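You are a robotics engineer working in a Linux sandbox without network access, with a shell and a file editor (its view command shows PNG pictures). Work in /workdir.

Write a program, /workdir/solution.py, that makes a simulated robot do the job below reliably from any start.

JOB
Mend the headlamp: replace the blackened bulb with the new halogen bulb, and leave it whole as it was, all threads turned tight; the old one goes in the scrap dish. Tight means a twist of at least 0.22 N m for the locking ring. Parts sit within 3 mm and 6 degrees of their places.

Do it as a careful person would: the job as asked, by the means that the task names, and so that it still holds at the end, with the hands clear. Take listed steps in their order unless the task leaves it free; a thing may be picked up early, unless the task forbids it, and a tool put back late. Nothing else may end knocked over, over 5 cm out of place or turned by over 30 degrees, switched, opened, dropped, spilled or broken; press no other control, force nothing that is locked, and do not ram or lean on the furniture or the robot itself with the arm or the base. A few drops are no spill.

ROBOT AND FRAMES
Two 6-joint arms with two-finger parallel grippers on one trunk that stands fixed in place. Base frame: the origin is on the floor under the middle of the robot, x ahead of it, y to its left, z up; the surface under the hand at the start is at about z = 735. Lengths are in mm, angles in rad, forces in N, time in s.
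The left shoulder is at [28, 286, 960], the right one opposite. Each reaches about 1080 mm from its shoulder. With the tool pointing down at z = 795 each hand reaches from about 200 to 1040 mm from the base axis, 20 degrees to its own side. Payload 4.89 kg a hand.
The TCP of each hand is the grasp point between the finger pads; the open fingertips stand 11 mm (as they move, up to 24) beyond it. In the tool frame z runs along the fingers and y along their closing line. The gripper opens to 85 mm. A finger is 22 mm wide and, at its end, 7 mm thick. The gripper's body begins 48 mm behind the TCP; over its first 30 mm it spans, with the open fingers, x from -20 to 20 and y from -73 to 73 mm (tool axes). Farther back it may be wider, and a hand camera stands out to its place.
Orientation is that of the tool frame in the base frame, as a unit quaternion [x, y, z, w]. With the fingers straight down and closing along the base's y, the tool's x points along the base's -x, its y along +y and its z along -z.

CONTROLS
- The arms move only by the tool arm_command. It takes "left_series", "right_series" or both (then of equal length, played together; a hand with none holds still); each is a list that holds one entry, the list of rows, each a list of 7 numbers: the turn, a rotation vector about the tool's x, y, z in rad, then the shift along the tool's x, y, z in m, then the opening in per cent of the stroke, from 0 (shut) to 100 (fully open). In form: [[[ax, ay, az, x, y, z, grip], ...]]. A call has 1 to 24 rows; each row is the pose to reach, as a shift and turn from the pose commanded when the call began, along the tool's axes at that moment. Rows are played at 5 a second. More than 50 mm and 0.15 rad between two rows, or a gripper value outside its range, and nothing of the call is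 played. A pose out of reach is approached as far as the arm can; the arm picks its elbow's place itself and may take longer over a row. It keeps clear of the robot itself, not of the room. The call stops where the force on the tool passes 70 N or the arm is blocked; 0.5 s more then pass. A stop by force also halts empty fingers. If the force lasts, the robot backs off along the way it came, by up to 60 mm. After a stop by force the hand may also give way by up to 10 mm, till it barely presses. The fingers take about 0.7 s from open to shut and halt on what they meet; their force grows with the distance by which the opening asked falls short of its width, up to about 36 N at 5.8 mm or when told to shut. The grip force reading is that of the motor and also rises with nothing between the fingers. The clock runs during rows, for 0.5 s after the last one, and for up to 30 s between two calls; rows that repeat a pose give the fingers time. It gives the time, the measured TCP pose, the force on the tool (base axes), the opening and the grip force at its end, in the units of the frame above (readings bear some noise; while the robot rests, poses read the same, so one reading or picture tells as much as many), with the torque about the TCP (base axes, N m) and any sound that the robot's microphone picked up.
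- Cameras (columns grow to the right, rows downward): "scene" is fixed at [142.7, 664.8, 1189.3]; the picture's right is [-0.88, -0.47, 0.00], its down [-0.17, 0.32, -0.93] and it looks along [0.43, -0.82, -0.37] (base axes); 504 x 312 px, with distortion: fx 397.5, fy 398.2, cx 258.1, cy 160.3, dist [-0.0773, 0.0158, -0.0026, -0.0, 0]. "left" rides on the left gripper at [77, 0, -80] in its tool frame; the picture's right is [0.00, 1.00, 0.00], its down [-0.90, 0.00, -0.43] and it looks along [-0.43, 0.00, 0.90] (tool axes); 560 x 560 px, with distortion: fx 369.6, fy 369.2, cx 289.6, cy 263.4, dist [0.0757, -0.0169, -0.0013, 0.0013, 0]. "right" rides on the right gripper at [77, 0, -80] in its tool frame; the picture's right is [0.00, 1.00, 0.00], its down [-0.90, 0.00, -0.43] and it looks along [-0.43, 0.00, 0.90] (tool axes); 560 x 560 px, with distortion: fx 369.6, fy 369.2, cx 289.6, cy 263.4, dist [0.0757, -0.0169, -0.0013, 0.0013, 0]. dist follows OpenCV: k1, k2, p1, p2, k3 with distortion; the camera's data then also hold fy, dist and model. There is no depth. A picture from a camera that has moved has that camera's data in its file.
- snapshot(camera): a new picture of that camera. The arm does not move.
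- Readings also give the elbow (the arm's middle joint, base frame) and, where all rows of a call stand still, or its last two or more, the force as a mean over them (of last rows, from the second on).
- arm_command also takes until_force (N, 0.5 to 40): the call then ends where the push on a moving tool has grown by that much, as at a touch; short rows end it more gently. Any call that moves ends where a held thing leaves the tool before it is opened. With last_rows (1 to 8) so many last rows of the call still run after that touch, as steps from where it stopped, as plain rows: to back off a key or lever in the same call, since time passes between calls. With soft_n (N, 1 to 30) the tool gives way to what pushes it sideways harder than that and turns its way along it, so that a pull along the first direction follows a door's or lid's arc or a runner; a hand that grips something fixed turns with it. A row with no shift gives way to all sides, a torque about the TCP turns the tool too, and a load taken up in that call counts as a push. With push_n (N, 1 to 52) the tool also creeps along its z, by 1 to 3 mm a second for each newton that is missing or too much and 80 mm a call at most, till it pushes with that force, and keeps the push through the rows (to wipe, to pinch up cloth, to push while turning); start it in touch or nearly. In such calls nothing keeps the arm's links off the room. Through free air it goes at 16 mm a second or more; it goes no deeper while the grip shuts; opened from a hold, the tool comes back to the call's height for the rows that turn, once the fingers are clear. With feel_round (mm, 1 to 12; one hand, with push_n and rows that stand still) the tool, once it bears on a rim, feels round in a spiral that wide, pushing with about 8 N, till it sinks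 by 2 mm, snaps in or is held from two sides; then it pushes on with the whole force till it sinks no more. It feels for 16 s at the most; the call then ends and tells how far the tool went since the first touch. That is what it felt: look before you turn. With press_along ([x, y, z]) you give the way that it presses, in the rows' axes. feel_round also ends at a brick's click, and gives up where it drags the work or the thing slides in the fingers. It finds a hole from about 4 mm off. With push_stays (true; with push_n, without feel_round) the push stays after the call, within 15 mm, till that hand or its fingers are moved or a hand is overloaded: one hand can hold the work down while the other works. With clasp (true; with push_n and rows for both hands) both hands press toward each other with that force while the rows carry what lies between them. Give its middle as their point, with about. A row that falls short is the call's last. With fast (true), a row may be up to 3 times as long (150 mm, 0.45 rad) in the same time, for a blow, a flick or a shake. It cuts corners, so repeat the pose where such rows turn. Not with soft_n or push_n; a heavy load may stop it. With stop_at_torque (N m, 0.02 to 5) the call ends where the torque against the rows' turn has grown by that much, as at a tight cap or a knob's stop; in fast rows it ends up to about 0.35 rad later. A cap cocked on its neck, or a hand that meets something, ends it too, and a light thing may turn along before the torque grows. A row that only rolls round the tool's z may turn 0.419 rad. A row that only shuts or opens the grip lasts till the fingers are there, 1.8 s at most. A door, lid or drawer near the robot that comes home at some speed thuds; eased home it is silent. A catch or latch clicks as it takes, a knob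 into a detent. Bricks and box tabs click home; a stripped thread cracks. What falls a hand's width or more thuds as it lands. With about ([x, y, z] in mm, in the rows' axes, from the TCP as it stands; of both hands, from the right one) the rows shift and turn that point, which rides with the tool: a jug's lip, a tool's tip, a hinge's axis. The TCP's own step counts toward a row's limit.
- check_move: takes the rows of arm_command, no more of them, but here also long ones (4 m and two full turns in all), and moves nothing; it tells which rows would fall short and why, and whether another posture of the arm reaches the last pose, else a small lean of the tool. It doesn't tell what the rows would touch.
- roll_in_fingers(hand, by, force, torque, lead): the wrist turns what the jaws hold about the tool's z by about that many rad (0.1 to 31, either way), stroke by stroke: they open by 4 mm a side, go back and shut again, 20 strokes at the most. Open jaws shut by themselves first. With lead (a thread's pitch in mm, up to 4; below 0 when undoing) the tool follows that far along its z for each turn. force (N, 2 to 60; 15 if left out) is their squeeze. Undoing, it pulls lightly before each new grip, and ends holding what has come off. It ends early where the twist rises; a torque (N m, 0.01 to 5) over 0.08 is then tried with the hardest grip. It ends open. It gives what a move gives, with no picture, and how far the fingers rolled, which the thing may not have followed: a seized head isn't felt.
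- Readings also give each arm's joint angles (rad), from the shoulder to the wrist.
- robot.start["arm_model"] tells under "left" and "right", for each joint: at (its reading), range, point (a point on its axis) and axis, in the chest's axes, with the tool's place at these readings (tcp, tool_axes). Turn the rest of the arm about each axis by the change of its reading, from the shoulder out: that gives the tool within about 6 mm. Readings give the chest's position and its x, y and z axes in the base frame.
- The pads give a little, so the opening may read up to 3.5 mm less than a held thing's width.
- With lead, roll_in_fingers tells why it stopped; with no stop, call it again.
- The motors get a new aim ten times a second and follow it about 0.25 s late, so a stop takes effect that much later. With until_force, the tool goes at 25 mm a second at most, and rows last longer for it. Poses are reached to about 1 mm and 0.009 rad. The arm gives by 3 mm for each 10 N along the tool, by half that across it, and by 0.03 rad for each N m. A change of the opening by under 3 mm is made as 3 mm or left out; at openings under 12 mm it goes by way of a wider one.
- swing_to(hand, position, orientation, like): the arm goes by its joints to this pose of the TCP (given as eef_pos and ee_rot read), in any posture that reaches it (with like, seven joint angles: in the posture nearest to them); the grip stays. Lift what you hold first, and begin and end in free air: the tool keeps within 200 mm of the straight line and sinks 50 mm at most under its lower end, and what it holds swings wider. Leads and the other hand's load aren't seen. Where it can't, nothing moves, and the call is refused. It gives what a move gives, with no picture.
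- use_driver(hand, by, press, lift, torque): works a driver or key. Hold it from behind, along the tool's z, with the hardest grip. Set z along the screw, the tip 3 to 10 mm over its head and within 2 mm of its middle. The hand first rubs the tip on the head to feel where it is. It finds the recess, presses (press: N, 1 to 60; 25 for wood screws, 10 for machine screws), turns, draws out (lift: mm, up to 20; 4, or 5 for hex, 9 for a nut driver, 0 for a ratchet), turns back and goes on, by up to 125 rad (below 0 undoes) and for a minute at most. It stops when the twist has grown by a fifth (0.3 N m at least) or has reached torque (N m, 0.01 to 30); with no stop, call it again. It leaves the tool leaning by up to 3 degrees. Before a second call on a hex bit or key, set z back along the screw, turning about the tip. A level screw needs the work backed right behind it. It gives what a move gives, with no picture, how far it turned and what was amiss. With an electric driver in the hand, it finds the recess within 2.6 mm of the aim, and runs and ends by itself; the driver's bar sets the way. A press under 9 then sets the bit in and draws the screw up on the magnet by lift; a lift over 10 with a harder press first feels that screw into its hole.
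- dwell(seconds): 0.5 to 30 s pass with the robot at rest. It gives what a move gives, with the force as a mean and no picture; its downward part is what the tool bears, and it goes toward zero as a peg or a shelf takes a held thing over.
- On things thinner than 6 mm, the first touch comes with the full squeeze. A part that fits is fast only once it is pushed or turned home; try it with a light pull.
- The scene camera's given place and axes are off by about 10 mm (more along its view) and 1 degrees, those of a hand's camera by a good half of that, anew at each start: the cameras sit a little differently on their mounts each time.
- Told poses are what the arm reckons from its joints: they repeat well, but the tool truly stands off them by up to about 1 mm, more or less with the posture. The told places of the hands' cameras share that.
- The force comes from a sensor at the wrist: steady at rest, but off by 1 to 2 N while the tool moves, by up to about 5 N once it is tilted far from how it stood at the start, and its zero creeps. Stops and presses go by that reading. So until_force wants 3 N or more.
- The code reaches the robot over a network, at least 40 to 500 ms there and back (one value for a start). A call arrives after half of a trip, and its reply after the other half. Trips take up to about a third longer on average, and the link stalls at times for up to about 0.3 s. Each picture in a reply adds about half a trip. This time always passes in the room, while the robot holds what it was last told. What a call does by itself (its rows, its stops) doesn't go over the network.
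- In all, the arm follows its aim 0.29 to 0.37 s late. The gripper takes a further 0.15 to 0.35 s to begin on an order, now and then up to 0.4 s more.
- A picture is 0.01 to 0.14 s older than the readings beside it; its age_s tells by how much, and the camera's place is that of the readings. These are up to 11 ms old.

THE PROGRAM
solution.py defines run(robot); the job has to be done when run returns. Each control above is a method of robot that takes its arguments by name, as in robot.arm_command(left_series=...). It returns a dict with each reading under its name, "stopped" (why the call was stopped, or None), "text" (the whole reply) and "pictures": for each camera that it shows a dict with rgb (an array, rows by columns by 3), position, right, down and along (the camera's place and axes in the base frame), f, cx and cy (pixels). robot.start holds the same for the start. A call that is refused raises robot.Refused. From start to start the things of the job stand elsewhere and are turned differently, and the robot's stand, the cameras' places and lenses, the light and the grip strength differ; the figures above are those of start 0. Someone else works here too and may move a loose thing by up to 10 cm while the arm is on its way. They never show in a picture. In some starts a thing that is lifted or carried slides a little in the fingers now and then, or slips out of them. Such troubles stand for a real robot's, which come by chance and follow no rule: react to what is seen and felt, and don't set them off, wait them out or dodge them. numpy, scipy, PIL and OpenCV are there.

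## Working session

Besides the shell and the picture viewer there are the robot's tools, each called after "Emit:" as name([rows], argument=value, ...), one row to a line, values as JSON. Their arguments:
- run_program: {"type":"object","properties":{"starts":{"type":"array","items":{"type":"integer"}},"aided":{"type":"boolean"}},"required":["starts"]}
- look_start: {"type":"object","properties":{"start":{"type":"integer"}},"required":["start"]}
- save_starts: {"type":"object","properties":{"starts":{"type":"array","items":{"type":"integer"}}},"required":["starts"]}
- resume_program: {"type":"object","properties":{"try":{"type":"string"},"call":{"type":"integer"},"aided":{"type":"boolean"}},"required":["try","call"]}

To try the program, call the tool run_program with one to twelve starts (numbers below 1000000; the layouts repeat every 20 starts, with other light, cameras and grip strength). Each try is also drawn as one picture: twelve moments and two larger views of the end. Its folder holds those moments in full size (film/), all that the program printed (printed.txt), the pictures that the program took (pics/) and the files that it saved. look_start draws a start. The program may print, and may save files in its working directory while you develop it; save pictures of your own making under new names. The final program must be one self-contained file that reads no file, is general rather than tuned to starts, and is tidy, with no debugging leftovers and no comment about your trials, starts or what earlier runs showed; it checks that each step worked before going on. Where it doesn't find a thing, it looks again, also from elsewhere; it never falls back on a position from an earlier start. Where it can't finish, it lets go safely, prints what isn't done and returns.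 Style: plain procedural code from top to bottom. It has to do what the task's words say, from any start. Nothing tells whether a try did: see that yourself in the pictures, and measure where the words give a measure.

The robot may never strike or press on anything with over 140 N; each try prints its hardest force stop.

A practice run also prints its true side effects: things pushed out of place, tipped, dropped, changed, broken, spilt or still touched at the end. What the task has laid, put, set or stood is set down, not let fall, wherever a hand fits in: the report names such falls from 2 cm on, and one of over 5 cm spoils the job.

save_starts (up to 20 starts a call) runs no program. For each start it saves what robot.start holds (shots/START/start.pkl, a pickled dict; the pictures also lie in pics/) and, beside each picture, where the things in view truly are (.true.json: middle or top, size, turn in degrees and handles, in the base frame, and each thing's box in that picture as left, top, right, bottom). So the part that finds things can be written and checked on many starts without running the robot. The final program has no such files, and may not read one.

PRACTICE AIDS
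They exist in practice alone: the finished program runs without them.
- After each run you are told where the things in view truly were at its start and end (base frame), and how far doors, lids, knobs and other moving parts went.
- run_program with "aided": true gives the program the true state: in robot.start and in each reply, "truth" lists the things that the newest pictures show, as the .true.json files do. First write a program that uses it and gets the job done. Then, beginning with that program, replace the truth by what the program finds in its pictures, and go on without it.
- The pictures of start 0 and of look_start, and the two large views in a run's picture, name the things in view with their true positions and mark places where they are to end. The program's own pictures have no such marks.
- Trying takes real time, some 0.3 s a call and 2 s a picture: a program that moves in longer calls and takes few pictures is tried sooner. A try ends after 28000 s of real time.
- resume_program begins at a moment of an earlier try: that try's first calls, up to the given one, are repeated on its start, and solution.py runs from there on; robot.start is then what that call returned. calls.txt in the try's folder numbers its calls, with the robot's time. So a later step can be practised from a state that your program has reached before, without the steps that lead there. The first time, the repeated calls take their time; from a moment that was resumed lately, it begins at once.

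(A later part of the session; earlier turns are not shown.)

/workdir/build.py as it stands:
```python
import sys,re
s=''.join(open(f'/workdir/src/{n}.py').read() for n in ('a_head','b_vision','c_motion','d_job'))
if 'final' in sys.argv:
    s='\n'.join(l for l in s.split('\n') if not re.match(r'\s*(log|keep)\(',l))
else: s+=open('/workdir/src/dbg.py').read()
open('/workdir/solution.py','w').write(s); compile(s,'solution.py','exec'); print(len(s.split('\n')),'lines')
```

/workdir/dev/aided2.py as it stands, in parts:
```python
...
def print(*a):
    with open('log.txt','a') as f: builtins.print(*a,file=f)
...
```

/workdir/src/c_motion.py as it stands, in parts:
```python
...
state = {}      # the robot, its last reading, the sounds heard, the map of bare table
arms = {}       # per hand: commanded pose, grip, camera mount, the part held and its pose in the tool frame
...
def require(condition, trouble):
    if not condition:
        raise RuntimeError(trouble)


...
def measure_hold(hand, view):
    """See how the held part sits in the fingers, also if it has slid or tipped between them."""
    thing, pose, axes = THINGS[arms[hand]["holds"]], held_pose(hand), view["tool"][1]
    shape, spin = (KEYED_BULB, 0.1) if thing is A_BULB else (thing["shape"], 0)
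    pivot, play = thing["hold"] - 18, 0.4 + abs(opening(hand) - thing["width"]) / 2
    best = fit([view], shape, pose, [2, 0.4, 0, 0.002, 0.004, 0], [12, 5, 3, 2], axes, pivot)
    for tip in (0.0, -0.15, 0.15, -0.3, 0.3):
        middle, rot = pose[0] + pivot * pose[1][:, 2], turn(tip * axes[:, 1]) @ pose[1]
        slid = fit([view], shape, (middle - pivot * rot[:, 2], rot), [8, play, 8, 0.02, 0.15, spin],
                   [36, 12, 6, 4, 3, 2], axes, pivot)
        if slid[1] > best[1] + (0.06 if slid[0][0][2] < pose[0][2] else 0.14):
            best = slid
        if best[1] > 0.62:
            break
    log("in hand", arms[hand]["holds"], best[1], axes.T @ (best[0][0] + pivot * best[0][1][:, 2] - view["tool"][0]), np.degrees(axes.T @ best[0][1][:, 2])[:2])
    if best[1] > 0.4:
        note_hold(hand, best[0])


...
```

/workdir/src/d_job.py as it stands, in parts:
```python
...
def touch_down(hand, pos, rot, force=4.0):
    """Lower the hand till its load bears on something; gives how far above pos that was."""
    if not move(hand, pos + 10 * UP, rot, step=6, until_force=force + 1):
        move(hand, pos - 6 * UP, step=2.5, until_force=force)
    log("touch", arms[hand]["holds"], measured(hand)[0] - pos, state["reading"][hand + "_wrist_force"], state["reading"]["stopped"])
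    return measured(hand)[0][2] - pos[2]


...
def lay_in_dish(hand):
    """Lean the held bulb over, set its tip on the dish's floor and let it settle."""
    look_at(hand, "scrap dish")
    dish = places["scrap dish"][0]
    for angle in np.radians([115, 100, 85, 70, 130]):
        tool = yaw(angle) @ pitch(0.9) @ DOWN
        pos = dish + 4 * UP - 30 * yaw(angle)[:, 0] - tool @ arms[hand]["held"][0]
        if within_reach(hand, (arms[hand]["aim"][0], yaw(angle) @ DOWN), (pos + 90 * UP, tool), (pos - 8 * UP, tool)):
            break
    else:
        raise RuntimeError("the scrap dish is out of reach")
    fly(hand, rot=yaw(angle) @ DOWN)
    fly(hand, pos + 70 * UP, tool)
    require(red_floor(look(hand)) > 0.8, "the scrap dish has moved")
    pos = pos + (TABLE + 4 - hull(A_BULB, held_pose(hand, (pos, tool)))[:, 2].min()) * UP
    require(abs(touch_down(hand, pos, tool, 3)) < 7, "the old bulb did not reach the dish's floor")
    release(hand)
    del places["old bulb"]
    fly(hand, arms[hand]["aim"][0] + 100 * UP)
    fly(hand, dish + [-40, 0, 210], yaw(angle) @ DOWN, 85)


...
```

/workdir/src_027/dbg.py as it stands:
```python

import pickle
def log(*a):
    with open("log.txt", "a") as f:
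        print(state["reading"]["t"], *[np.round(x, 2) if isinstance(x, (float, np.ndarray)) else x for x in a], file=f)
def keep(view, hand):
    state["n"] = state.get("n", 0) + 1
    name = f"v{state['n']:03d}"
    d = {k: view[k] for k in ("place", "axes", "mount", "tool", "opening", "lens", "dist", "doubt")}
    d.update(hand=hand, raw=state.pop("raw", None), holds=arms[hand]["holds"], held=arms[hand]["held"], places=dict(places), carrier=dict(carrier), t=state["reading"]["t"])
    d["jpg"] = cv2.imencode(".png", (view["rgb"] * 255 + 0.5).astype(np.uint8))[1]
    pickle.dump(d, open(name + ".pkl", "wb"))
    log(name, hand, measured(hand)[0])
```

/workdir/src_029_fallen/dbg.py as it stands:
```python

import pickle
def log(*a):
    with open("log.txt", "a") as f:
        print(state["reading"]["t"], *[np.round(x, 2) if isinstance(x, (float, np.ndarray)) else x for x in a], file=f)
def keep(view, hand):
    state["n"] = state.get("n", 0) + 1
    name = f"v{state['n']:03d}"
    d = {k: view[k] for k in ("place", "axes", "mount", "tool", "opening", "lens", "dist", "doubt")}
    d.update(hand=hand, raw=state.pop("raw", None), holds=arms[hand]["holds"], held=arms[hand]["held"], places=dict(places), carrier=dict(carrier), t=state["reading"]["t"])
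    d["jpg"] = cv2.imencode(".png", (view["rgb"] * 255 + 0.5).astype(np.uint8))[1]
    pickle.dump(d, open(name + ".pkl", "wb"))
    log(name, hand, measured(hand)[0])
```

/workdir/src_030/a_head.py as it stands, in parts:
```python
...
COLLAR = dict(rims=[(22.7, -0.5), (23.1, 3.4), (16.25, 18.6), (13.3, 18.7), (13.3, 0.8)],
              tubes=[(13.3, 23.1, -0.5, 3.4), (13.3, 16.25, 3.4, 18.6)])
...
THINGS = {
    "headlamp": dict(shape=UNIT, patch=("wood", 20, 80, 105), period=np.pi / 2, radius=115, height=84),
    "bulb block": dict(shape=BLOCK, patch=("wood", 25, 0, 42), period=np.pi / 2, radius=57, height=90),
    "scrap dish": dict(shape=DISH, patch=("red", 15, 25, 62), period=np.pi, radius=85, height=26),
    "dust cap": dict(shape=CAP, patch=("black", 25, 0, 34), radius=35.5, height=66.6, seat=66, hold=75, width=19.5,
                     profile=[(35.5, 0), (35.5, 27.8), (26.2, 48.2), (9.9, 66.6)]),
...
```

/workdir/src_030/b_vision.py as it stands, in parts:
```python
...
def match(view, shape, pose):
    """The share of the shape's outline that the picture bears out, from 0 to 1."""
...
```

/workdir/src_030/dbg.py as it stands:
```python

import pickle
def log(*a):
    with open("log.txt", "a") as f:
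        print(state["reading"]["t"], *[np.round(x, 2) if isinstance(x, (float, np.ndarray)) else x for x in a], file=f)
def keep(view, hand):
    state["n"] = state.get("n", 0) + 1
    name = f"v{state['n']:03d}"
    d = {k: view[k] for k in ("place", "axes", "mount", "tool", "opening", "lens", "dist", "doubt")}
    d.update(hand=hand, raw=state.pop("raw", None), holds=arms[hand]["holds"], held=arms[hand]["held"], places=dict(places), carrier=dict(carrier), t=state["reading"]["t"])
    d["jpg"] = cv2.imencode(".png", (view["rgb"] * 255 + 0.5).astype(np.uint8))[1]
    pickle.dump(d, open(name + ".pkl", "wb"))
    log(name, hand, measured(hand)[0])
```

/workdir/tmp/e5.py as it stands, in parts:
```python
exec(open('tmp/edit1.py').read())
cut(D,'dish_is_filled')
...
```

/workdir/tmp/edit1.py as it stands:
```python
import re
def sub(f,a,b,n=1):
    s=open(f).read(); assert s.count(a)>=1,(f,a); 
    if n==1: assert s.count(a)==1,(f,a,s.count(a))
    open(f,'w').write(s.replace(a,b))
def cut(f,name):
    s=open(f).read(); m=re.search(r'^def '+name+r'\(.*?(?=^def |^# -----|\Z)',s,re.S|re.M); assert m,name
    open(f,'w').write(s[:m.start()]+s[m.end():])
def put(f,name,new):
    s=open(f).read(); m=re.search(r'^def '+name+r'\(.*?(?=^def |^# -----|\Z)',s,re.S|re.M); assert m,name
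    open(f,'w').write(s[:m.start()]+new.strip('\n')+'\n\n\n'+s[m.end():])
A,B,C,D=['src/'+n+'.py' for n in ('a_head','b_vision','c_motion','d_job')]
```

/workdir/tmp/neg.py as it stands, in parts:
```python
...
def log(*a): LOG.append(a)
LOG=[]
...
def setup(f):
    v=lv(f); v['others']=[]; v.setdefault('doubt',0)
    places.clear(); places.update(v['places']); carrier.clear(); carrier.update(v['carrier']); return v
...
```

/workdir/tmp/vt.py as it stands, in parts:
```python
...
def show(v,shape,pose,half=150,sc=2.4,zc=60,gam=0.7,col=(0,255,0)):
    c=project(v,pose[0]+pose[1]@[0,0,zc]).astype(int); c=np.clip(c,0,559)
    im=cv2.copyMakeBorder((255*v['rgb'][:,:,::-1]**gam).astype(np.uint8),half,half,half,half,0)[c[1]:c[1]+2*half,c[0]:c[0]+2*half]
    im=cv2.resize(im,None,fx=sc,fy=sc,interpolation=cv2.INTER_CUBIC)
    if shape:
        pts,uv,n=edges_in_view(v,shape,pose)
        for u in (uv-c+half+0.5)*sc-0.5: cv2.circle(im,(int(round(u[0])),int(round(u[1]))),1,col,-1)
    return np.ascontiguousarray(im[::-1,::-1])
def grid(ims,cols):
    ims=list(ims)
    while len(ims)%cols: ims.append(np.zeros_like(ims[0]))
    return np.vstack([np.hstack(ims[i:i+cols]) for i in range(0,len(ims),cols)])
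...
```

```bash
cd /workdir; grep -h "touch old bulb" runs/02*/log.txt runs/030*/log.txt | sed 's/\] .*//' | awk '{print $NF}' | sort -n | tr '\n' ' '; echo; for n in "new bulb" "pressure collar" "locking ring" "dust cap"; do echo $n; grep -h "touch $n" runs/02[5-7]*/log.txt runs/030*/log.txt | sed 's/ *\] .*//' | awk '{print $NF}' | sort -n | tr '\n' ' '; echo; done
```

```text
-5.08 -4.41 -2.29 -2.06 -1.86 -1.69 -1.68 -1.63 -1.61 -1.47 -1.46 -1.39 -1.37 -1.33 -1.24 -1.24 -1.21 -1.14 -0.99 -0.96 -0.93 -0.93 -0.93 -0.87 -0.79 -0.65 -0.65 -0.57 -0.54 -0.32 -0.16 0.07 0.24 0.27 0.58 
new bulb
-0.68 -0.59 -0.57 -0.52 -0.52 -0.52 -0.48 -0.47 -0.35 -0.3 -0.3 -0.3 -0.28 -0.21 -0.2 -0.11 -0.11 -0. 
pressure collar
-0.7 -0.7 -0.6 -0.6 -0.5 -0.5 -0.4 -0.4 -0.4 -0.31 -0.3 -0.3 -0.3 -0.3 -0.2 -0.2 -0.17 -0.11 -0.11 -0.1 -0.1 -0.03 -0.02 0.05 0.12 0.22 0.24 0.36 0.42 0.44 0.44 0.48 0.63 0.67 0.73 0.73 9.78 
locking ring
-0.41 0.01 0.03 0.07 0.07 0.1 0.1 0.1 0.19 0.19 0.2 0.2 0.2 0.2 0.3 0.3 0.3 0.3 0.3 0.3 0.3 0.36 0.38 0.39 0.4 0.4 0.4 0.4 0.5 0.6 0.67 1.3 1.6 1.6 1.7 1.8 7. 
dust cap
-1.01 -0.82 -0.5 -0.44 -0.3 -0.26 -0.25 -0.25 -0.18 -0.07 -0.04 -0.03 -0.03 0. 0.01 0.1 0.15 0.3 0.71 0.9 1. 1.11 1.2 1.2 1.2 1.3 1.3 1.3 1.4 1.4 1.4 1.4 1.6 1.6 1.7 1.7 1.9 
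```

```bash
cd /workdir; grep "touch old bulb" runs/02*/log.txt runs/030*/log.txt | grep -E -- "-(5.08|4.41|2.29|2.06)" | cut -c1-140; grep -B6 -A8 -E "touch pressure collar.* 9.78|touch locking ring.* 7\. *\]" runs/02[5-7]*/log.txt | cut -c1-190
```

```text
runs/020_start111/log.txt:311.4 touch old bulb [ 0.27  0.71 -4.41] [-0.2, 2.0, -5.3] stopped in row 7 (left hand): the force on the tool cha
runs/020_start16/log.txt:299.9 touch old bulb [-0.3   0.31 -5.08] [0.8, 0.9, 1.3] stopped in row 7 (left hand): the force on the tool change
runs/020_start18/log.txt:304.1 touch old bulb [ 0.25 -0.15 -2.29] [4.0, 1.1, 1.9] stopped in row 7 (left hand): the force on the tool change
runs/026_start301/log.txt:306.6 touch old bulb [-0.18  0.62 -2.06] [-0.4, 0.3, 0.6] stopped in row 7 (left hand): the force on the tool chan
runs/025_start200/log.txt-368.4 in hand locking ring 0.7 [3.2e-01 1.0e-02 1.8e+01] [0.14 0.23]
runs/025_start200/log.txt-368.4 v046 right [514.9 -84.7 899.2]
runs/025_start200/log.txt-368.4 track headlamp 0.85 [514.39 -85.09 735.  ] 0.19
runs/025_start200/log.txt-370.6 in hand locking ring 0.71 [ 0.13  0.13 18.  ] [0.13 0.22]
runs/025_start200/log.txt-370.6 v047 right [514.9 -84.8 875.9]
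runs/025_start200/log.txt-370.6 track headlamp 0.91 [514.44 -85.2  735.  ] 0.12
runs/025_start200/log.txt:373.9 touch locking ring [0.39 1.   7.  ] [-1.4, 0.2, -0.9] stopped in row 4 (right hand): the force on the tool changed by as much as was asked; the commanded pose
runs/025_start200/log.txt-379.6 felt locking ring [-0.01  0.    0.1 ] stopped in row 4 (right hand): it sank and bears again, or is held from two sides; the commanded pose is now the measure
runs/025_start200/log.txt-457.9 roll the twist at the wrist rose to the torque asked for 15.64 [514.  -85.1 850.1] 65.7 [-0.03, -0.09, 0.01] None
runs/025_start200/log.txt-462.4 v048 right [514.  -85.2 903.6]
runs/025_start200/log.txt-462.4 track headlamp 0.87 [514.14 -85.31 735.  ] -0.15
runs/025_start200/log.txt-462.4 track locking ring 0.84 [514.27 -85.37 807.08] -0.0
runs/025_start200/log.txt-462.4 ===== press on the dust cap
runs/025_start200/log.txt-464.8 v049 right [451.3  84.1 887.2]
runs/025_start200/log.txt-464.8 track dust cap 0.88 [452.09  84.   735.  ] -0.57
--
runs/027_start312/log.txt-397.6 in hand pressure collar 0.65 [-3.06  0.12 18.1 ] [0.25 0.04]
runs/027_start312/log.txt-397.6 v043 right [416.3 -35.7 886.9]
runs/027_start312/log.txt-397.6 track headlamp 0.81 [414.93 -35.39 735.  ] 0.07
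runs/027_start312/log.txt-400.4 in hand pressure collar 0.7 [-3.53  0.18 18.1 ] [0.25 0.04]
runs/027_start312/log.txt-400.4 v044 right [412.1 -35.8 869.1]
runs/027_start312/log.txt-400.4 track headlamp 0.82 [414.99 -35.46 735.  ] 0.02
runs/027_start312/log.txt:404.4 touch pressure collar [-0.04  0.05  9.78] [-0.3, 0.0, 1.3] stopped in row 3 (right hand): the force on the tool changed by as much as was asked; the commanded
runs/027_start312/log.txt-408.1 felt pressure collar [ 1.26 -0.45 -1.42] stopped in row 4 (right hand): it sank and bears again, or is held from two sides; the commanded pose is now the meas
runs/027_start312/log.txt-414.0 v045 right [415.4 -35.2 901.3]
runs/027_start312/log.txt-414.0 track headlamp 0.81 [414.53 -35.48 735.  ] 0.04
runs/027_start312/log.txt-414.0 track pressure collar 0.84 [414.16 -35.7  816.97] -0.0
runs/027_start312/log.txt-414.0 ===== done fit the pressure collar
runs/027_start312/log.txt-417.0 v046 right [ 363.1 -207.8  887.3]
runs/027_start312/log.txt-417.0 track locking ring 0.8 [ 364.08 -207.36  735.  ] 0.11
runs/027_start312/log.txt-419.4 v047 right [ 363.6 -207.5  824.7]
```

```bash
cd /workdir; cat > tmp/e6.py <<'EOF'
exec(open('tmp/edit1.py').read())
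sub(D,'require(abs(touch_down(hand, pos, tool, 3)) < 7,','require(-3.5 < touch_down(hand, pos, tool, 3) < 7,')
EOF
python3 tmp/e6.py; python3 build.py
```

```text
1063 lines
```

Emit:
run_program(starts=[400,401,402,403,404,405,406,407,408,409,410,411])

```text
start 400: the program ran to its end; ended at 513 s after 201 calls; force stops 0; side effects: none; picture: runs/031_start400/film.png
truly, at the start (base frame, mm): headlamp unit middle [515.0, -85.0, 777.0], turned -90.0 degrees; halogen bulb middle [521.0, -263.0, 785.0], turned -105.0 degrees; rubber dust cap middle [515.0, -85.0, 835.0], turned -90.0 degrees; scrap dish top [589.0, 203.0, 739.0], turned -88.0 degrees; scrap dish middle [589.0, 203.0, 748.0], turned -88.0 degrees; headlamp leaflet middle [790.0, -104.0, 868.0], turned -95.0 degrees; bulb block middle [520.0, -264.0, 764.0], turned -105.0 degrees; teal work t-shirt middle [804.0, 346.0, 778.0], its own corners (two of the hem, then the upper outer ends) [[679.0, 345.0, 744.0], [827.0, 359.0, 742.0], [713.0, 232.0, 737.0], [722.0, 407.0, 736.0]], the middle of its top edge [941.0, 315.0, 742.0], 14% lying open
truly, at the end (base frame, mm): headlamp unit middle [515.0, -85.0, 777.0], turned -90.0 degrees; rubber dust cap middle [515.0, -85.0, 835.0], turned -90.0 degrees; blackened bulb middle [580.0, 192.0, 754.0], turned 12.0 degrees; scrap dish top [589.0, 203.0, 739.0], turned -88.0 degrees; bulb block middle [520.0, -264.0, 764.0], turned -105.0 degrees
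The headlamp is mended.

start 401: the program ran to its end; ended at 531 s after 201 calls; force stops 0; side effects: none; picture: runs/031_start401/film.png
truly, at the start (base frame, mm): headlamp unit middle [565.0, 15.0, 777.0], turned -90.0 degrees; halogen bulb middle [639.0, -236.0, 785.0], turned -87.0 degrees; rubber dust cap middle [565.0, 15.0, 835.0], turned -90.0 degrees; scrap dish top [665.0, 292.0, 739.0], turned -71.0 degrees; bulb block middle [639.0, -237.0, 764.0], turned -87.0 degrees; scrap dish middle [665.0, 292.0, 748.0], turned -71.0 degrees
truly, at the end (base frame, mm): headlamp unit middle [565.0, 15.0, 777.0], turned -90.0 degrees; pressure collar middle [564.0, 15.0, 826.0], turned -90.0 degrees; rubber dust cap middle [565.0, 15.0, 835.0], turned -90.0 degrees; blackened bulb middle [679.0, 284.0, 756.0], turned 38.0 degrees; scrap dish top [665.0, 292.0, 739.0], turned -71.0 degrees
The headlamp is mended.

start 402: the program ran to its end; ended at 581 s after 215 calls; force stops 0; side effects: none; picture: runs/031_start402/film.png
truly, at the start (base frame, mm): headlamp unit middle [515.0, 15.0, 777.0], turned -90.0 degrees; halogen bulb middle [545.0, -187.0, 785.0], turned -72.0 degrees; rubber dust cap middle [515.0, 15.0, 835.0], turned -90.0 degrees; scrap dish top [582.0, 280.0, 739.0], turned -90.0 degrees; scrap dish middle [582.0, 280.0, 748.0], turned -90.0 degrees; bulb block middle [544.0, -188.0, 764.0], turned -72.0 degrees
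truly, at the end (base frame, mm): headlamp unit middle [515.0, 15.0, 777.0], turned -90.0 degrees; rubber dust cap middle [515.0, 15.0, 835.0], turned -90.0 degrees; blackened bulb middle [583.0, 270.0, 755.0], turned 11.0 degrees; scrap dish top [582.0, 280.0, 739.0], turned -90.0 degrees; scrap dish middle [582.0, 280.0, 748.0], turned -90.0 degrees
Trying to screw the locking ring tight: the fingers missed the locking ring.
The headlamp is mended.

start 403: the program ran to its end; ended at 504 s after 202 calls; force stops 0; side effects: none; picture: runs/031_start403/film.png
truly, at the start (base frame, mm): headlamp unit middle [415.0, -85.0, 777.0], turned -90.0 degrees; halogen bulb middle [414.0, -277.0, 785.0], turned -126.0 degrees; rubber dust cap middle [415.0, -85.0, 835.0], turned -90.0 degrees; scrap dish top [529.0, 183.0, 739.0], turned -77.0 degrees; bulb block middle [413.0, -277.0, 764.0], turned -126.0 degrees; headlamp leaflet middle [717.0, -164.0, 868.0], turned -94.0 degrees; scrap dish middle [529.0, 183.0, 748.0], turned -77.0 degrees
truly, at the end (base frame, mm): headlamp unit middle [415.0, -85.0, 777.0], turned -90.0 degrees; rubber dust cap middle [415.0, -85.0, 835.0], turned -91.0 degrees; blackened bulb middle [536.0, 168.0, 756.0], turned 31.0 degrees; scrap dish top [529.0, 183.0, 739.0], turned -77.0 degrees; bulb block middle [413.0, -277.0, 764.0], turned -126.0 degrees
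The headlamp is mended.

start 404: the program ran to its end; ended at 467 s after 202 calls; force stops 0; side effects: none; picture: runs/031_start404/film.png
truly, at the start (base frame, mm): 
truly, at the end (base frame, mm): headlamp unit middle [415.0, 15.0, 777.0], turned -90.0 degrees; pressure collar middle [414.0, 15.0, 826.0], turned -91.0 degrees; locking ring middle [415.0, 15.0, 823.0], turned 85.0 degrees; rubber dust cap middle [415.0, 15.0, 835.0], turned -90.0 degrees; blackened bulb middle [503.0, 275.0, 755.0], turned 3.0 degrees; scrap dish top [514.0, 291.0, 739.0], turned -92.0 degrees; bulb block middle [457.0, -232.0, 764.0], turned -64.0 degrees; scrap dish middle [514.0, 291.0, 748.0], turned -92.0 degrees; teal work t-shirt middle [704.0, 446.0, 778.0], its own corners (two of the hem, then the upper outer ends) [[579.0, 445.0, 744.0], [727.0, 459.0, 742.0], [613.0, 332.0, 737.0], [622.0, 507.0, 736.0]], the middle of its top edge [841.0, 415.0, 742.0], 14% lying open
The headlamp is mended.

start 405: the program ran to its end; ended at 531 s after 204 calls; force stops 0; side effects: none; picture: runs/031_start405/film.png
truly, at the start (base frame, mm): headlamp unit middle [515.0, -35.0, 777.0], turned -90.0 degrees; halogen bulb middle [514.0, -275.0, 785.0], turned -97.0 degrees; rubber dust cap middle [515.0, -35.0, 835.0], turned -90.0 degrees; scrap dish top [588.0, 247.0, 739.0], turned -87.0 degrees; bulb block middle [513.0, -276.0, 764.0], turned -97.0 degrees; scrap dish middle [588.0, 247.0, 748.0], turned -87.0 degrees; headlamp leaflet middle [806.0, -58.0, 868.0], turned -95.0 degrees
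truly, at the end (base frame, mm): headlamp unit middle [515.0, -35.0, 777.0], turned -90.0 degrees; rubber dust cap middle [515.0, -35.0, 835.0], turned -94.0 degrees; blackened bulb middle [581.0, 237.0, 755.0], turned -15.0 degrees; scrap dish top [588.0, 247.0, 739.0], turned -87.0 degrees; bulb block middle [513.0, -276.0, 764.0], turned -97.0 degrees
The headlamp is mended.

start 406: the program ran to its end; ended at 503 s after 201 calls; force stops 0; side effects: none; picture: runs/031_start406/film.png
truly, at the start (base frame, mm): 
truly, at the end (base frame, mm): headlamp unit middle [514.0, -85.0, 777.0], turned -90.0 degrees; locking ring middle [514.0, -85.0, 823.0], turned -79.0 degrees; rubber dust cap middle [514.0, -85.0, 835.0], turned -90.0 degrees; blackened bulb middle [609.0, 178.0, 755.0], turned 18.0 degrees; scrap dish top [613.0, 186.0, 739.0], turned -96.0 degrees; bulb block middle [569.0, -310.0, 764.0], turned -71.0 degrees
The headlamp is mended.

start 407: the program ran to its end; ended at 532 s after 202 calls; force stops 0; side effects: none; picture: runs/031_start407/film.png
truly, at the start (base frame, mm): headlamp unit middle [515.0, 15.0, 777.0], turned -90.0 degrees; halogen bulb middle [527.0, -168.0, 785.0], turned -62.0 degrees; rubber dust cap middle [515.0, 15.0, 835.0], turned -90.0 degrees; scrap dish top [614.0, 299.0, 739.0], turned -84.0 degrees; bulb block middle [527.0, -169.0, 764.0], turned -62.0 degrees; scrap dish middle [614.0, 299.0, 748.0], turned -84.0 degrees; teal work t-shirt middle [804.0, 446.0, 778.0], its own corners (two of the hem, then the upper outer ends) [[679.0, 445.0, 744.0], [827.0, 459.0, 742.0], [713.0, 332.0, 737.0], [722.0, 507.0, 736.0]], the middle of its top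 edge [941.0, 415.0, 742.0], 14% lying open; headlamp leaflet middle [786.0, -99.0, 868.0], turned -83.0 degrees
truly, at the end (base frame, mm): headlamp unit middle [515.0, 15.0, 777.0], turned -90.0 degrees; rubber dust cap middle [515.0, 15.0, 835.0], turned -90.0 degrees; blackened bulb middle [609.0, 292.0, 755.0], turned 11.0 degrees; scrap dish top [614.0, 299.0, 739.0], turned -84.0 degrees; scrap dish middle [614.0, 299.0, 748.0], turned -84.0 degrees
The headlamp is mended.

start 408: the program ran to its end; ended at 493 s after 202 calls; force stops 0; side effects: none; picture: runs/031_start408/film.png
truly, at the start (base frame, mm): headlamp unit middle [415.0, -85.0, 777.0], turned -90.0 degrees; halogen bulb middle [449.0, -277.0, 785.0], turned -103.0 degrees; rubber dust cap middle [415.0, -85.0, 835.0], turned -90.0 degrees; scrap dish top [486.0, 186.0, 739.0], turned -84.0 degrees; bulb block middle [448.0, -278.0, 764.0], turned -103.0 degrees; headlamp leaflet middle [668.0, -43.0, 868.0], turned -92.0 degrees; scrap dish middle [486.0, 186.0, 748.0], turned -84.0 degrees; teal work t-shirt middle [703.0, 346.0, 778.0], its own corners (two of the hem, then the upper outer ends) [[579.0, 346.0, 744.0], [727.0, 359.0, 742.0], [613.0, 232.0, 737.0], [622.0, 407.0, 736.0]], the middle of its top edge [841.0, 315.0, 742.0], 14% lying open
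truly, at the end (base frame, mm): headlamp unit middle [415.0, -85.0, 777.0], turned -91.0 degrees; rubber dust cap middle [415.0, -85.0, 835.0], turned -91.0 degrees; blackened bulb middle [486.0, 172.0, 755.0], turned 22.0 degrees; scrap dish top [486.0, 186.0, 739.0], turned -84.0 degrees; bulb block middle [448.0, -278.0, 764.0], turned -103.0 degrees
The headlamp is mended.

start 409: the program ran to its end; ended at 524 s after 202 calls; force stops 0; side effects: none; picture: runs/031_start409/film.png
truly, at the start (base frame, mm): headlamp unit middle [465.0, 15.0, 777.0], turned -90.0 degrees; halogen bulb middle [501.0, -250.0, 785.0], turned -59.0 degrees; rubber dust cap middle [465.0, 15.0, 835.0], turned -90.0 degrees; scrap dish top [550.0, 281.0, 739.0], turned -88.0 degrees; bulb block middle [501.0, -251.0, 764.0], turned -59.0 degrees; scrap dish middle [550.0, 281.0, 748.0], turned -88.0 degrees; headlamp leaflet middle [768.0, 19.0, 868.0], turned -77.0 degrees
truly, at the end (base frame, mm): headlamp unit middle [465.0, 15.0, 777.0], turned -90.0 degrees; locking ring middle [465.0, 15.0, 823.0], turned -86.0 degrees; rubber dust cap middle [465.0, 15.0, 835.0], turned -90.0 degrees; blackened bulb middle [538.0, 263.0, 755.0], turned -7.0 degrees; scrap dish top [550.0, 281.0, 739.0], turned -88.0 degrees; bulb block middle [501.0, -251.0, 764.0], turned -59.0 degrees; scrap dish middle [550.0, 281.0, 748.0], turned -88.0 degrees
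The headlamp is mended.

start 410: the program ran to its end; ended at 533 s after 203 calls; force stops 0; side effects: none; picture: runs/031_start410/film.png
truly, at the start (base frame, mm): headlamp unit middle [515.0, 15.0, 777.0], turned -90.0 degrees; halogen bulb middle [588.0, -173.0, 785.0], turned -59.0 degrees; rubber dust cap middle [515.0, 15.0, 835.0], turned -90.0 degrees; scrap dish top [591.0, 307.0, 739.0], turned -96.0 degrees; scrap dish middle [591.0, 307.0, 748.0], turned -96.0 degrees; teal work t-shirt middle [803.0, 446.0, 778.0], its own corners (two of the hem, then the upper outer ends) [[679.0, 446.0, 744.0], [827.0, 459.0, 742.0], [713.0, 332.0, 737.0], [722.0, 507.0, 736.0]], the middle of its top edge [941.0, 415.0, 742.0], 14% lying open; headlamp leaflet middle [819.0, 69.0, 868.0], turned -95.0 degrees; bulb block middle [588.0, -174.0, 764.0], turned -59.0 degrees
truly, at the end (base frame, mm): headlamp unit middle [515.0, 15.0, 777.0], turned -90.0 degrees; pressure collar middle [515.0, 15.0, 826.0], turned -90.0 degrees; rubber dust cap middle [515.0, 15.0, 835.0], turned -90.0 degrees; blackened bulb middle [585.0, 287.0, 755.0], turned 11.0 degrees; scrap dish top [591.0, 307.0, 739.0], turned -96.0 degrees; scrap dish middle [591.0, 307.0, 748.0], turned -96.0 degrees
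The headlamp is mended.

start 411: the program ran to its end; ended at 484 s after 202 calls; force stops 0; side effects: none; picture: runs/031_start411/film.png
truly, at the start (base frame, mm): headlamp unit middle [415.0, -35.0, 777.0], turned -90.0 degrees; halogen bulb middle [414.0, -226.0, 785.0], turned -110.0 degrees; rubber dust cap middle [415.0, -35.0, 835.0], turned -90.0 degrees; scrap dish top [495.0, 232.0, 739.0], turned -97.0 degrees; scrap dish middle [495.0, 232.0, 748.0], turned -97.0 degrees; teal work t-shirt middle [704.0, 396.0, 778.0], its own corners (two of the hem, then the upper outer ends) [[579.0, 395.0, 744.0], [727.0, 409.0, 742.0], [613.0, 282.0, 737.0], [622.0, 457.0, 736.0]], the middle of its top edge [841.0, 365.0, 742.0], 14% lying open; headlamp leaflet middle [703.0, -79.0, 868.0], turned -94.0 degrees; bulb block middle [413.0, -226.0, 764.0], turned -110.0 degrees
truly, at the end (base frame, mm): headlamp unit middle [415.0, -35.0, 777.0], turned -90.0 degrees; pressure collar middle [414.0, -36.0, 826.0], turned -90.0 degrees; rubber dust cap middle [415.0, -35.0, 835.0], turned -91.0 degrees; blackened bulb middle [484.0, 214.0, 755.0], turned -9.0 degrees; scrap dish top [495.0, 232.0, 739.0], turned -97.0 degrees; bulb block middle [413.0, -226.0, 764.0], turned -110.0 degrees; scrap dish middle [495.0, 232.0, 748.0], turned -97.0 degrees; teal work t-shirt middle [704.0, 396.0, 778.0], its own corners (two of the hem, then the upper outer ends) [[579.0, 395.0, 744.0], [727.0, 409.0, 742.0], [613.0, 282.0, 737.0], [622.0, 457.0, 736.0]], the middle of its top edge [841.0, 365.0, 742.0], 14% lying open
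The headlamp is mended.
```

```bash
cd /workdir; python3 tmp/sum.py 'runs/031_*' | sed 's/MOVED [0-9.]* headlamp [^ ]* [^ ]* [^ ]*\] pop/pop/'; cp -r src src_031
```

```text
031_start400 pop R-14.0 R-4.7:it has come of touch bulb -1.46 R14.8 R0.7:the twist at t P18s | low: i:ring=0.65 i:bulb=0.62
031_start401 pop R-14.0 R-4.9:it has come of R15.8:the twist at t touch cap 1.4 P18s | low: i:ring=0.64 i:bulb=0.62
031_start402 pop R-14.0 R-4.9:it has come of touch bulb -1.65 
    !! 407.6 screw the locking ring tight the fingers missed the locking ring
    R14.7 R1.4:the twist at t P18 P30s | low: i:cap=0.6 i:ring=0.59 i:bulb=0.59
031_start403 pop R-14.0 R-4.9:it has come of HAND 221.4 locking ring q0.77 [-0.24, 0.14, 20.6] 0.39 HAND 287.1 old bulb q0.73 [-0.43, -0.24, 21.22] 0.94 touch bulb -1.63 HAND 322.1 new bulb q0.64 [0.14, -0.34, 25.85] -0.65 HAND 325.4 new bulb q0.69 [0.1, -0.29, 25.85] -0.67 R15.8:the twist at t touch cap 1.3 P18 P30s | low: i:ring=0.67 t:bulb=0.67 i:bulb=0.64
031_start404 pop R-14.0 R-1.9:it has come of touch bulb -1.38 R15.7:the twist at t touch cap 1.6 P18 P30s | low: i:bulb=0.67
031_start405 pop R-14.0 R-4.9:it has come of HAND 357.0 pressure collar q0.76 [-3.45, -0.15, 20.75] -0.17 touch collar 9.86 HAND 360.0 pressure collar q0.72 [-3.43, -0.12, 20.75] -0.14 FELT pressure collar [ 1.78 -0.01 -2.24] R17.0 R0.9:the twist at t touch cap 1.4 P18s | low: i:ring=0.66 i:bulb=0.56
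031_start406 pop R-14.0 R-4.7:it has come of R16.0:the twist at t touch cap 1.3 P18 P30s | low: i:bulb=0.64
031_start407 pop R-14.0 R-4.9:it has come of R15.9:the twist at t P18 P30s | low: i:ring=0.64 i:bulb=0.62
031_start408 pop R-14.0 R-4.9:it has come of R15.8:the twist at t P18 P30s | low: i:ring=0.59 i:bulb=0.6
031_start409 pop R-14.0 R-4.9:it has come of touch bulb -1.83 R15.7:the twist at t P18 P30s | low: i:bulb=0.57
031_start410 pop R-14.0 R-4.9:it has come of R14.7 R1.1:the twist at t P18 P30s | low: i:ring=0.66 i:bulb=0.61
031_start411 pop R-14.0 R-4.9:it has come of R15.9:the twist at t P18 P30s | low: i:ring=0.63 i:bulb=0.56
```

```bash
cd /workdir; grep -A14 "done fit the new bulb" runs/031_start405/log.txt | cut -c1-150; grep -A14 "done fit the new bulb" runs/027_start312/log.txt | cut -c1-150; grep -h "in hand pressure" runs/031_*/log.txt | cut -c1-100 | awk '{print $6,$7,$8,$9,$10}' | tr '\n' ';'; grep -A18 "done put the old" runs/031_start403/log.txt | cut -c1-150
```

```text
339.7 ===== done fit the new bulb
342.6 v039 right [351.9  40.1 886.5]
342.6 track pressure collar 0.81 [352.28  40.36 735.  ] 0.0
344.4 v040 right [352.3  40.5 811.6]
344.4 track pressure collar 0.87 [352.37  40.68 735.  ] 0.0
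350.8 grasp pressure collar 32.4 [-0.07  0.02  0.2 ] [-0.3, -0.5, 0.5]
354.7 in hand pressure collar 0.75 [-0.49 -0.12 18.2 ] [ 0.11 -0.  ]
354.7 v041 right [515.8 -35.8 887.9]
354.7 track headlamp 0.75 [515.37 -35.23 735.  ] 0.02
357.0 in hand pressure collar 0.76 [-3.45 -0.15 20.75] [-0.17  0.02]
357.0 v042 right [514.8 -35.1 868. ]
357.0 track headlamp 0.73 [515.21 -35.4  735.  ] -0.09
360.0 touch pressure collar [-0.2  -0.04  9.86] [0.1, -0.5, 1.4] stopped in row 3 (right hand): the force on the tool changed by as much as was asked;
360.0 in hand pressure collar 0.72 [-3.43 -0.12 20.75] [-0.14  0.02]
360.0 v043 right [511.5 -35.3 858.6]
370.9 ===== done fit the new bulb
374.3 v039 right [ 294.8 -155.2  886.9]
374.3 track pressure collar 0.84 [ 295.72 -155.01  735.  ] -0.0
376.7 v040 right [ 295.4 -155.2  813.3]
376.7 track pressure collar 0.91 [278.77 -79.19 735.  ] 0.0
376.7 TROUBLE fit the pressure collar the pressure collar has moved
384.0 v041 right [279.1 -78.6 886.8]
384.0 track pressure collar 0.84 [279.03 -80.09 735.  ] 0.0
386.4 v042 right [279.  -80.7 813.7]
386.4 track pressure collar 0.86 [279.28 -79.89 735.  ] 0.0
393.6 grasp pressure collar 31.6 [0.62 0.49 0.1 ] [0.1, 0.3, 0.9]
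397.6 in hand pressure collar 0.65 [-3.06  0.12 18.1 ] [0.25 0.04]
397.6 v043 right [416.3 -35.7 886.9]
397.6 track headlamp 0.81 [414.93 -35.39 735.  ] 0.07
400.4 in hand pressure collar 0.7 [-3.53  0.18 18.1 ] [0.25 0.04]
0.87 [-0.1 0.25 18.18] [0.;0.77 [-0.08 0.27 17.9 ];0.75 [-0.19 0.09 17.9 ];0.87 [ 0.23 -0.12 18.06];0.78 [ 0.15 -0.23 17.7;0.78 [-0.02 -0.38 17.7 ];0.81 [ 0.64 0.17 18.6;0.84 [-0.22 0.45 17.99] [0.28;0.79 [-0.49 0.5 17.99] [0.32;0.85 [-0.05 0.07 17.56] [-0.01;0.82 [-1.00e-02 -9.00e-02 1.83e+01] [-0.06;0.8 [ 0.48 -0.12 18.3;0.84 [ 0.25 -0.18 17.78];0.81 [-0.12 0.21 17.8 ];0.83 [-0.94 0.19 17.8 ];0.8 [ 0.3 -0.15 17.8;0.75 [-0.49 -0.12 18.2 ];0.76 [-3.45 -0.15 20.75] [-0.17;0.72 [-3.43 -0.12 20.75] [-0.14;0.88 [ 0.55 0.14 18.2;0.84 [-0.29 -0.19 17.6 ];0.78 [-0.1 -0.3 17.6] [-0.11;0.83 [-0.14 -0.79 18.36] [;0.82 [ 0.6 -0.54 18.;0.74 [-0.26 -0.42 18. ];0.81 [ 0.06 0.39 17.44];0.8 [-0.13 0.28 17.9 ];0.76 [ 0.26 0.1 17.9;0.83 [ 0.31 -0.08 18.05];0.75 [-0.51 0.38 17.6 ];0.72 [-8.60e-01 1.00e-02 1.76e+01] [;0.89 [-0.63 -0.21 18.87] [0.15;0.8 [-0.35 -0.17 17.7 ];0.79 [-0.26 -0.25 17.7 ];0.82 [ 0.11 -0.24 17.87];0.79 [-4.5e-01 1.0e-02 1.8e+01] [0.22;0.75 [-0.5 -0.03 18. ];307.2 ===== done put the old bulb in the scrap dish
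309.9 v034 right [ 413.7 -276.5  880.1]
309.9 track bulb block 0.85 [ 414.28 -277.18  735.  ] -36.31
309.9 track new bulb 0.71 [ 414.25 -277.26  744.63] -36.31
311.9 v035 right [ 414.1 -276.8  872.8]
311.9 track bulb block 0.84 [ 414.32 -276.97  735.  ] -36.34
311.9 track new bulb 0.67 [ 414.31 -277.02  744.6 ] -36.34
318.4 grasp new bulb 23.2 [ 0.19 -0.18 -0.2 ] [0.2, 0.5, 0.9]
322.1 in hand new bulb 0.64 [ 0.14 -0.34 25.85] [-0.65  0.36]
322.1 v036 right [415.7 -84.6 919. ]
322.1 track headlamp 0.88 [415.6  -85.11 735.  ] -0.22
325.4 in hand new bulb 0.69 [ 0.1  -0.29 25.85] [-0.67  0.35]
325.4 v037 right [415.5 -84.6 872.7]
325.4 track headlamp 0.84 [415.54 -85.   735.  ] -0.11
329.3 touch new bulb [ 0.49  0.32 -0.05] [0.1, 0.4, 1.2] stopped in row 7 (right hand): the force on the tool changed by as much as was asked; the com
334.4 v038 right [415.6 -84.5 898. ]
334.4 track headlamp 0.82 [415.75 -84.83 735.  ] -0.15
334.4 track new bulb 0.83 [415.85 -84.74 763.  ] -0.15
334.4 ===== done fit the new bulb
```

```bash
cd /workdir; cat > tmp/d5.py <<'EOF'
__name__='x'
exec(open('tmp/neg.py').read())
ims=[]
for f in ('031_start405/v041','031_start405/v042','027_start312/v043','027_start312/v044'):
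    v=setup('runs/'+f+'.pkl'); v['covered'][:]=0; p,R=v['tool']
    nom=(p+R@[0,0,29 if '031' in f else 29],v['hp'][1])
    a=show(v,COLLAR,v['hp'],half=90,sc=2.2,zc=9); ims.append(a)
    print(f,v['held'][0],match(v,COLLAR,v['hp']),match(v,COLLAR,nom))
    v2=dict(v); im=show(v,None,v['hp'],half=90,sc=2.2,zc=9); ims.append(im)
cv2.imwrite('tmp/o.png',grid(ims,4))
EOF
python3 tmp/d5.py
```

```text
031_start405/v041 [-0.51 -0.12 29.2 ] 0.7478268973002915 0.6849335171039747
031_start405/v042 [-3.41 -0.15 31.75] 0.7583404308826983 0.6457941110217126
027_start312/v043 [-3.12  0.11 30.1 ] 0.6614948918309336 0.27892827824699057
027_start312/v044 [-3.58  0.17 30.1 ] 0.7118066153867506 0.3337299386829199
```

View /workdir/tmp/o.png

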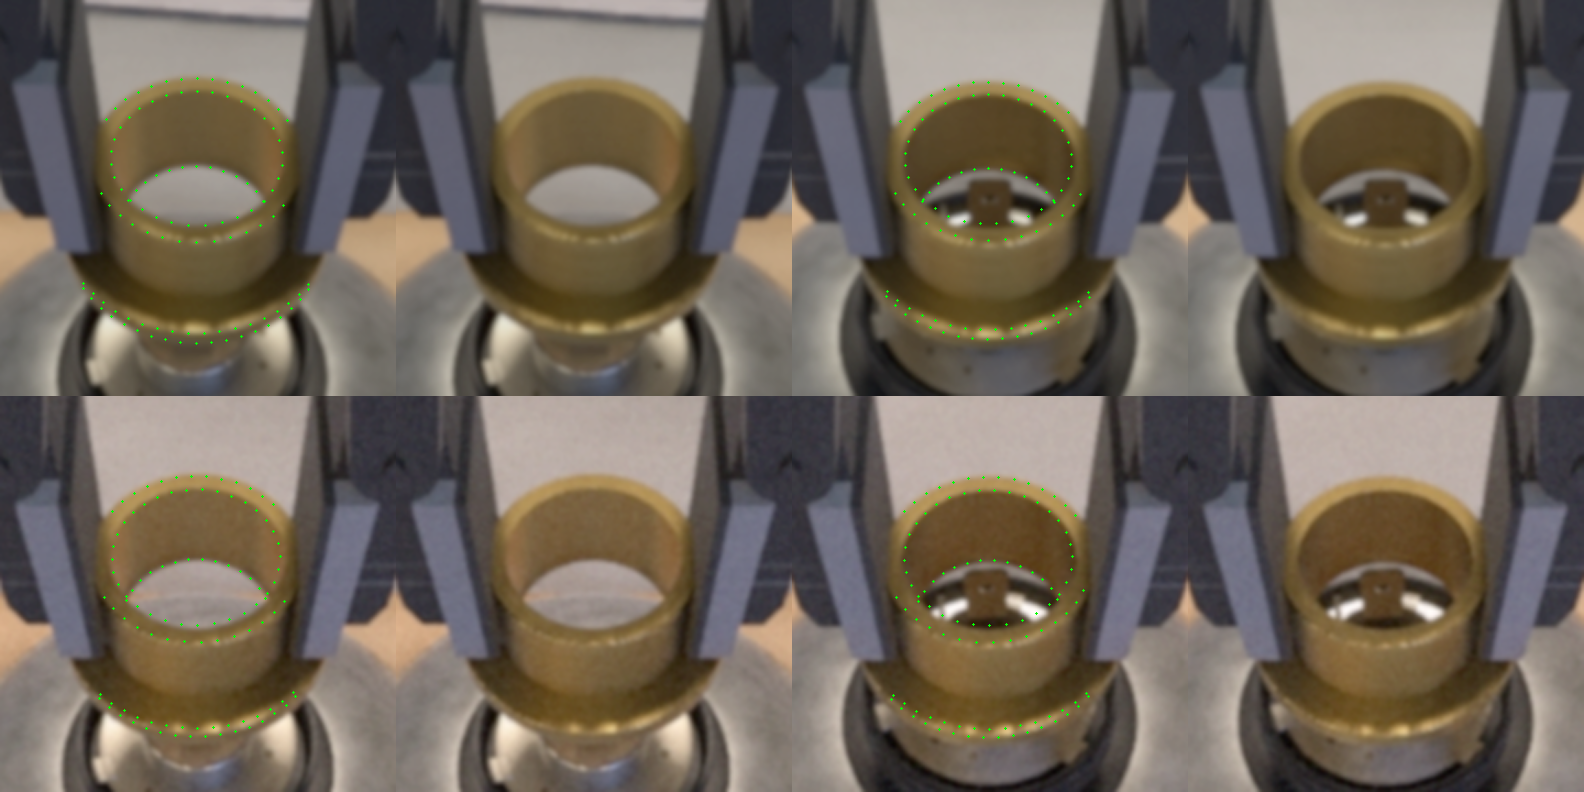

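```bash
cd /workdir; cat > tmp/e7.py <<'EOF'
exec(open('tmp/edit1.py').read())
sub(C,'''    for tip in (0.0, -0.15, 0.15, -0.3, 0.3):''','''    for sideways, tip in ((0.15, 0.0), (8, 0.0), (8, -0.15), (8, 0.15), (8, -0.3), (8, 0.3)):''')
sub(C,"[8, play, 8, 0.02, 0.15, spin]","[sideways, play, 8, 0.02, 0.15, spin]")
EOF
python3 tmp/e7.py; python3 build.py; cat > tmp/d6.py <<'EOF'
__name__='x'
exec(open('tmp/neg.py').read())
cv2.setNumThreads(1)
for d in sorted(glob.glob(sys.argv[1])):
    L=open(d+'/log.txt').read().split('\n'); row=[]; held=None
    for i,l in enumerate(L):
        if ' grasp ' in l: held=None
        m=re.match(r'([\d.]+) in hand (\D+) ([\d.]+) \[(.*?)\]',l)
        if not m: continue
        v=setup(d+'/'+L[i+1].split()[1]+'.pkl'); v['covered'][:]=0; h=v['hand']; n=m[2]; old=[float(x) for x in m[4].split()]
        state['reading']={h+'_eef_pos':v['tool'][0],h+'_ee_rot':Rotation.from_matrix(v['tool'][1]).as_quat(),h+'_opening':v['opening']}
        if held is None: held=(np.array([0,0,THINGS[n]['hold']+(old[2]-18 if abs(old[2]-18)<1.2 else 0)]),v['held'][1])
        arms[h]=dict(holds=n,held=held); LOG.clear(); measure_hold(h,v); held=arms[h]['held']; new=LOG[-1][3]
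        if abs(new[0])>1.3 or abs(new[2]-18)>1.3 or abs(old[0])>1.3 or abs(old[2]-18)>1.3: row.append(f"\n   {m[1]} {n} old {m[3]} {old} new {LOG[-1][2]:.2f} {np.round(new,2)} {np.round(LOG[-1][4],1)}")
    print(d,*row)
EOF
python3 tmp/d6.py 'runs/031_*'
```

```text
1063 lines
runs/031_start400
runs/031_start401 
   232.1 locking ring old 0.7 [-1.1, -0.42, 19.33] new 0.63 [-0.35 -0.38 18.01] [1.5 0.7]
runs/031_start402
runs/031_start403 
   221.4 locking ring old 0.77 [-0.24, 0.14, 20.6] new 0.77 [ 0.09  0.16 20.16] [ 0.7 -0.4] 
   287.1 old bulb old 0.73 [-0.43, -0.24, 21.22] new 0.70 [ 0.21 -0.29 20.29] [ 1.1 -0.1] 
   322.1 new bulb old 0.64 [0.14, -0.34, 25.85] new 0.63 [-0.68 -0.31 27.04] [-0.6  0.1] 
   325.4 new bulb old 0.69 [0.1, -0.29, 25.85] new 0.64 [-0.74 -0.28 27.04] [-0.6  0.1]
runs/031_start404
runs/031_start405 
   224.2 locking ring old 0.71 [-1.4, 0.04, 19.63] new 0.71 [-1.36 -0.06 19.59] [ 0.5 -1.6] 
   291.0 old bulb old 0.76 [0.05, -0.0, 18.89] new 0.77 [-0.25 -0.   19.34] [1.4 0.1] 
   357.0 pressure collar old 0.76 [-3.45, -0.15, 20.75] new 0.69 [-0.64 -0.19 18.2 ] [ 0.3 -0. ] 
   360.0 pressure collar old 0.72 [-3.43, -0.12, 20.75] new 0.68 [-0.48 -0.14 18.2 ] [ 0.3 -0. ]
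runs/031_start406
runs/031_start407 
   231.2 locking ring old 0.72 [-1.34, -0.54, 18.61] new 0.71 [-1.33 -0.53 18.62] [1.7 0.1]
runs/031_start408 
   218.1 locking ring old 0.74 [-0.22, 0.18, 19.93] new 0.72 [ 0.22  0.17 19.42] [ 1.2 -0.9]
runs/031_start409 
   228.8 locking ring old 0.73 [-0.72, -0.03, 19.68] new 0.73 [-0.08 -0.03 18.96] [ 0.4 -0.1]
runs/031_start410 
   229.7 locking ring old 0.76 [0.26, 0.04, 19.67] new 0.76 [ 0.24  0.02 19.7 ] [ 0.5 -0.3]
runs/031_start411 
   213.5 locking ring old 0.74 [-0.16, 0.1, 19.6] new 0.73 [ 0.11  0.01 19.2 ] [ 0.6 -1.3]
```

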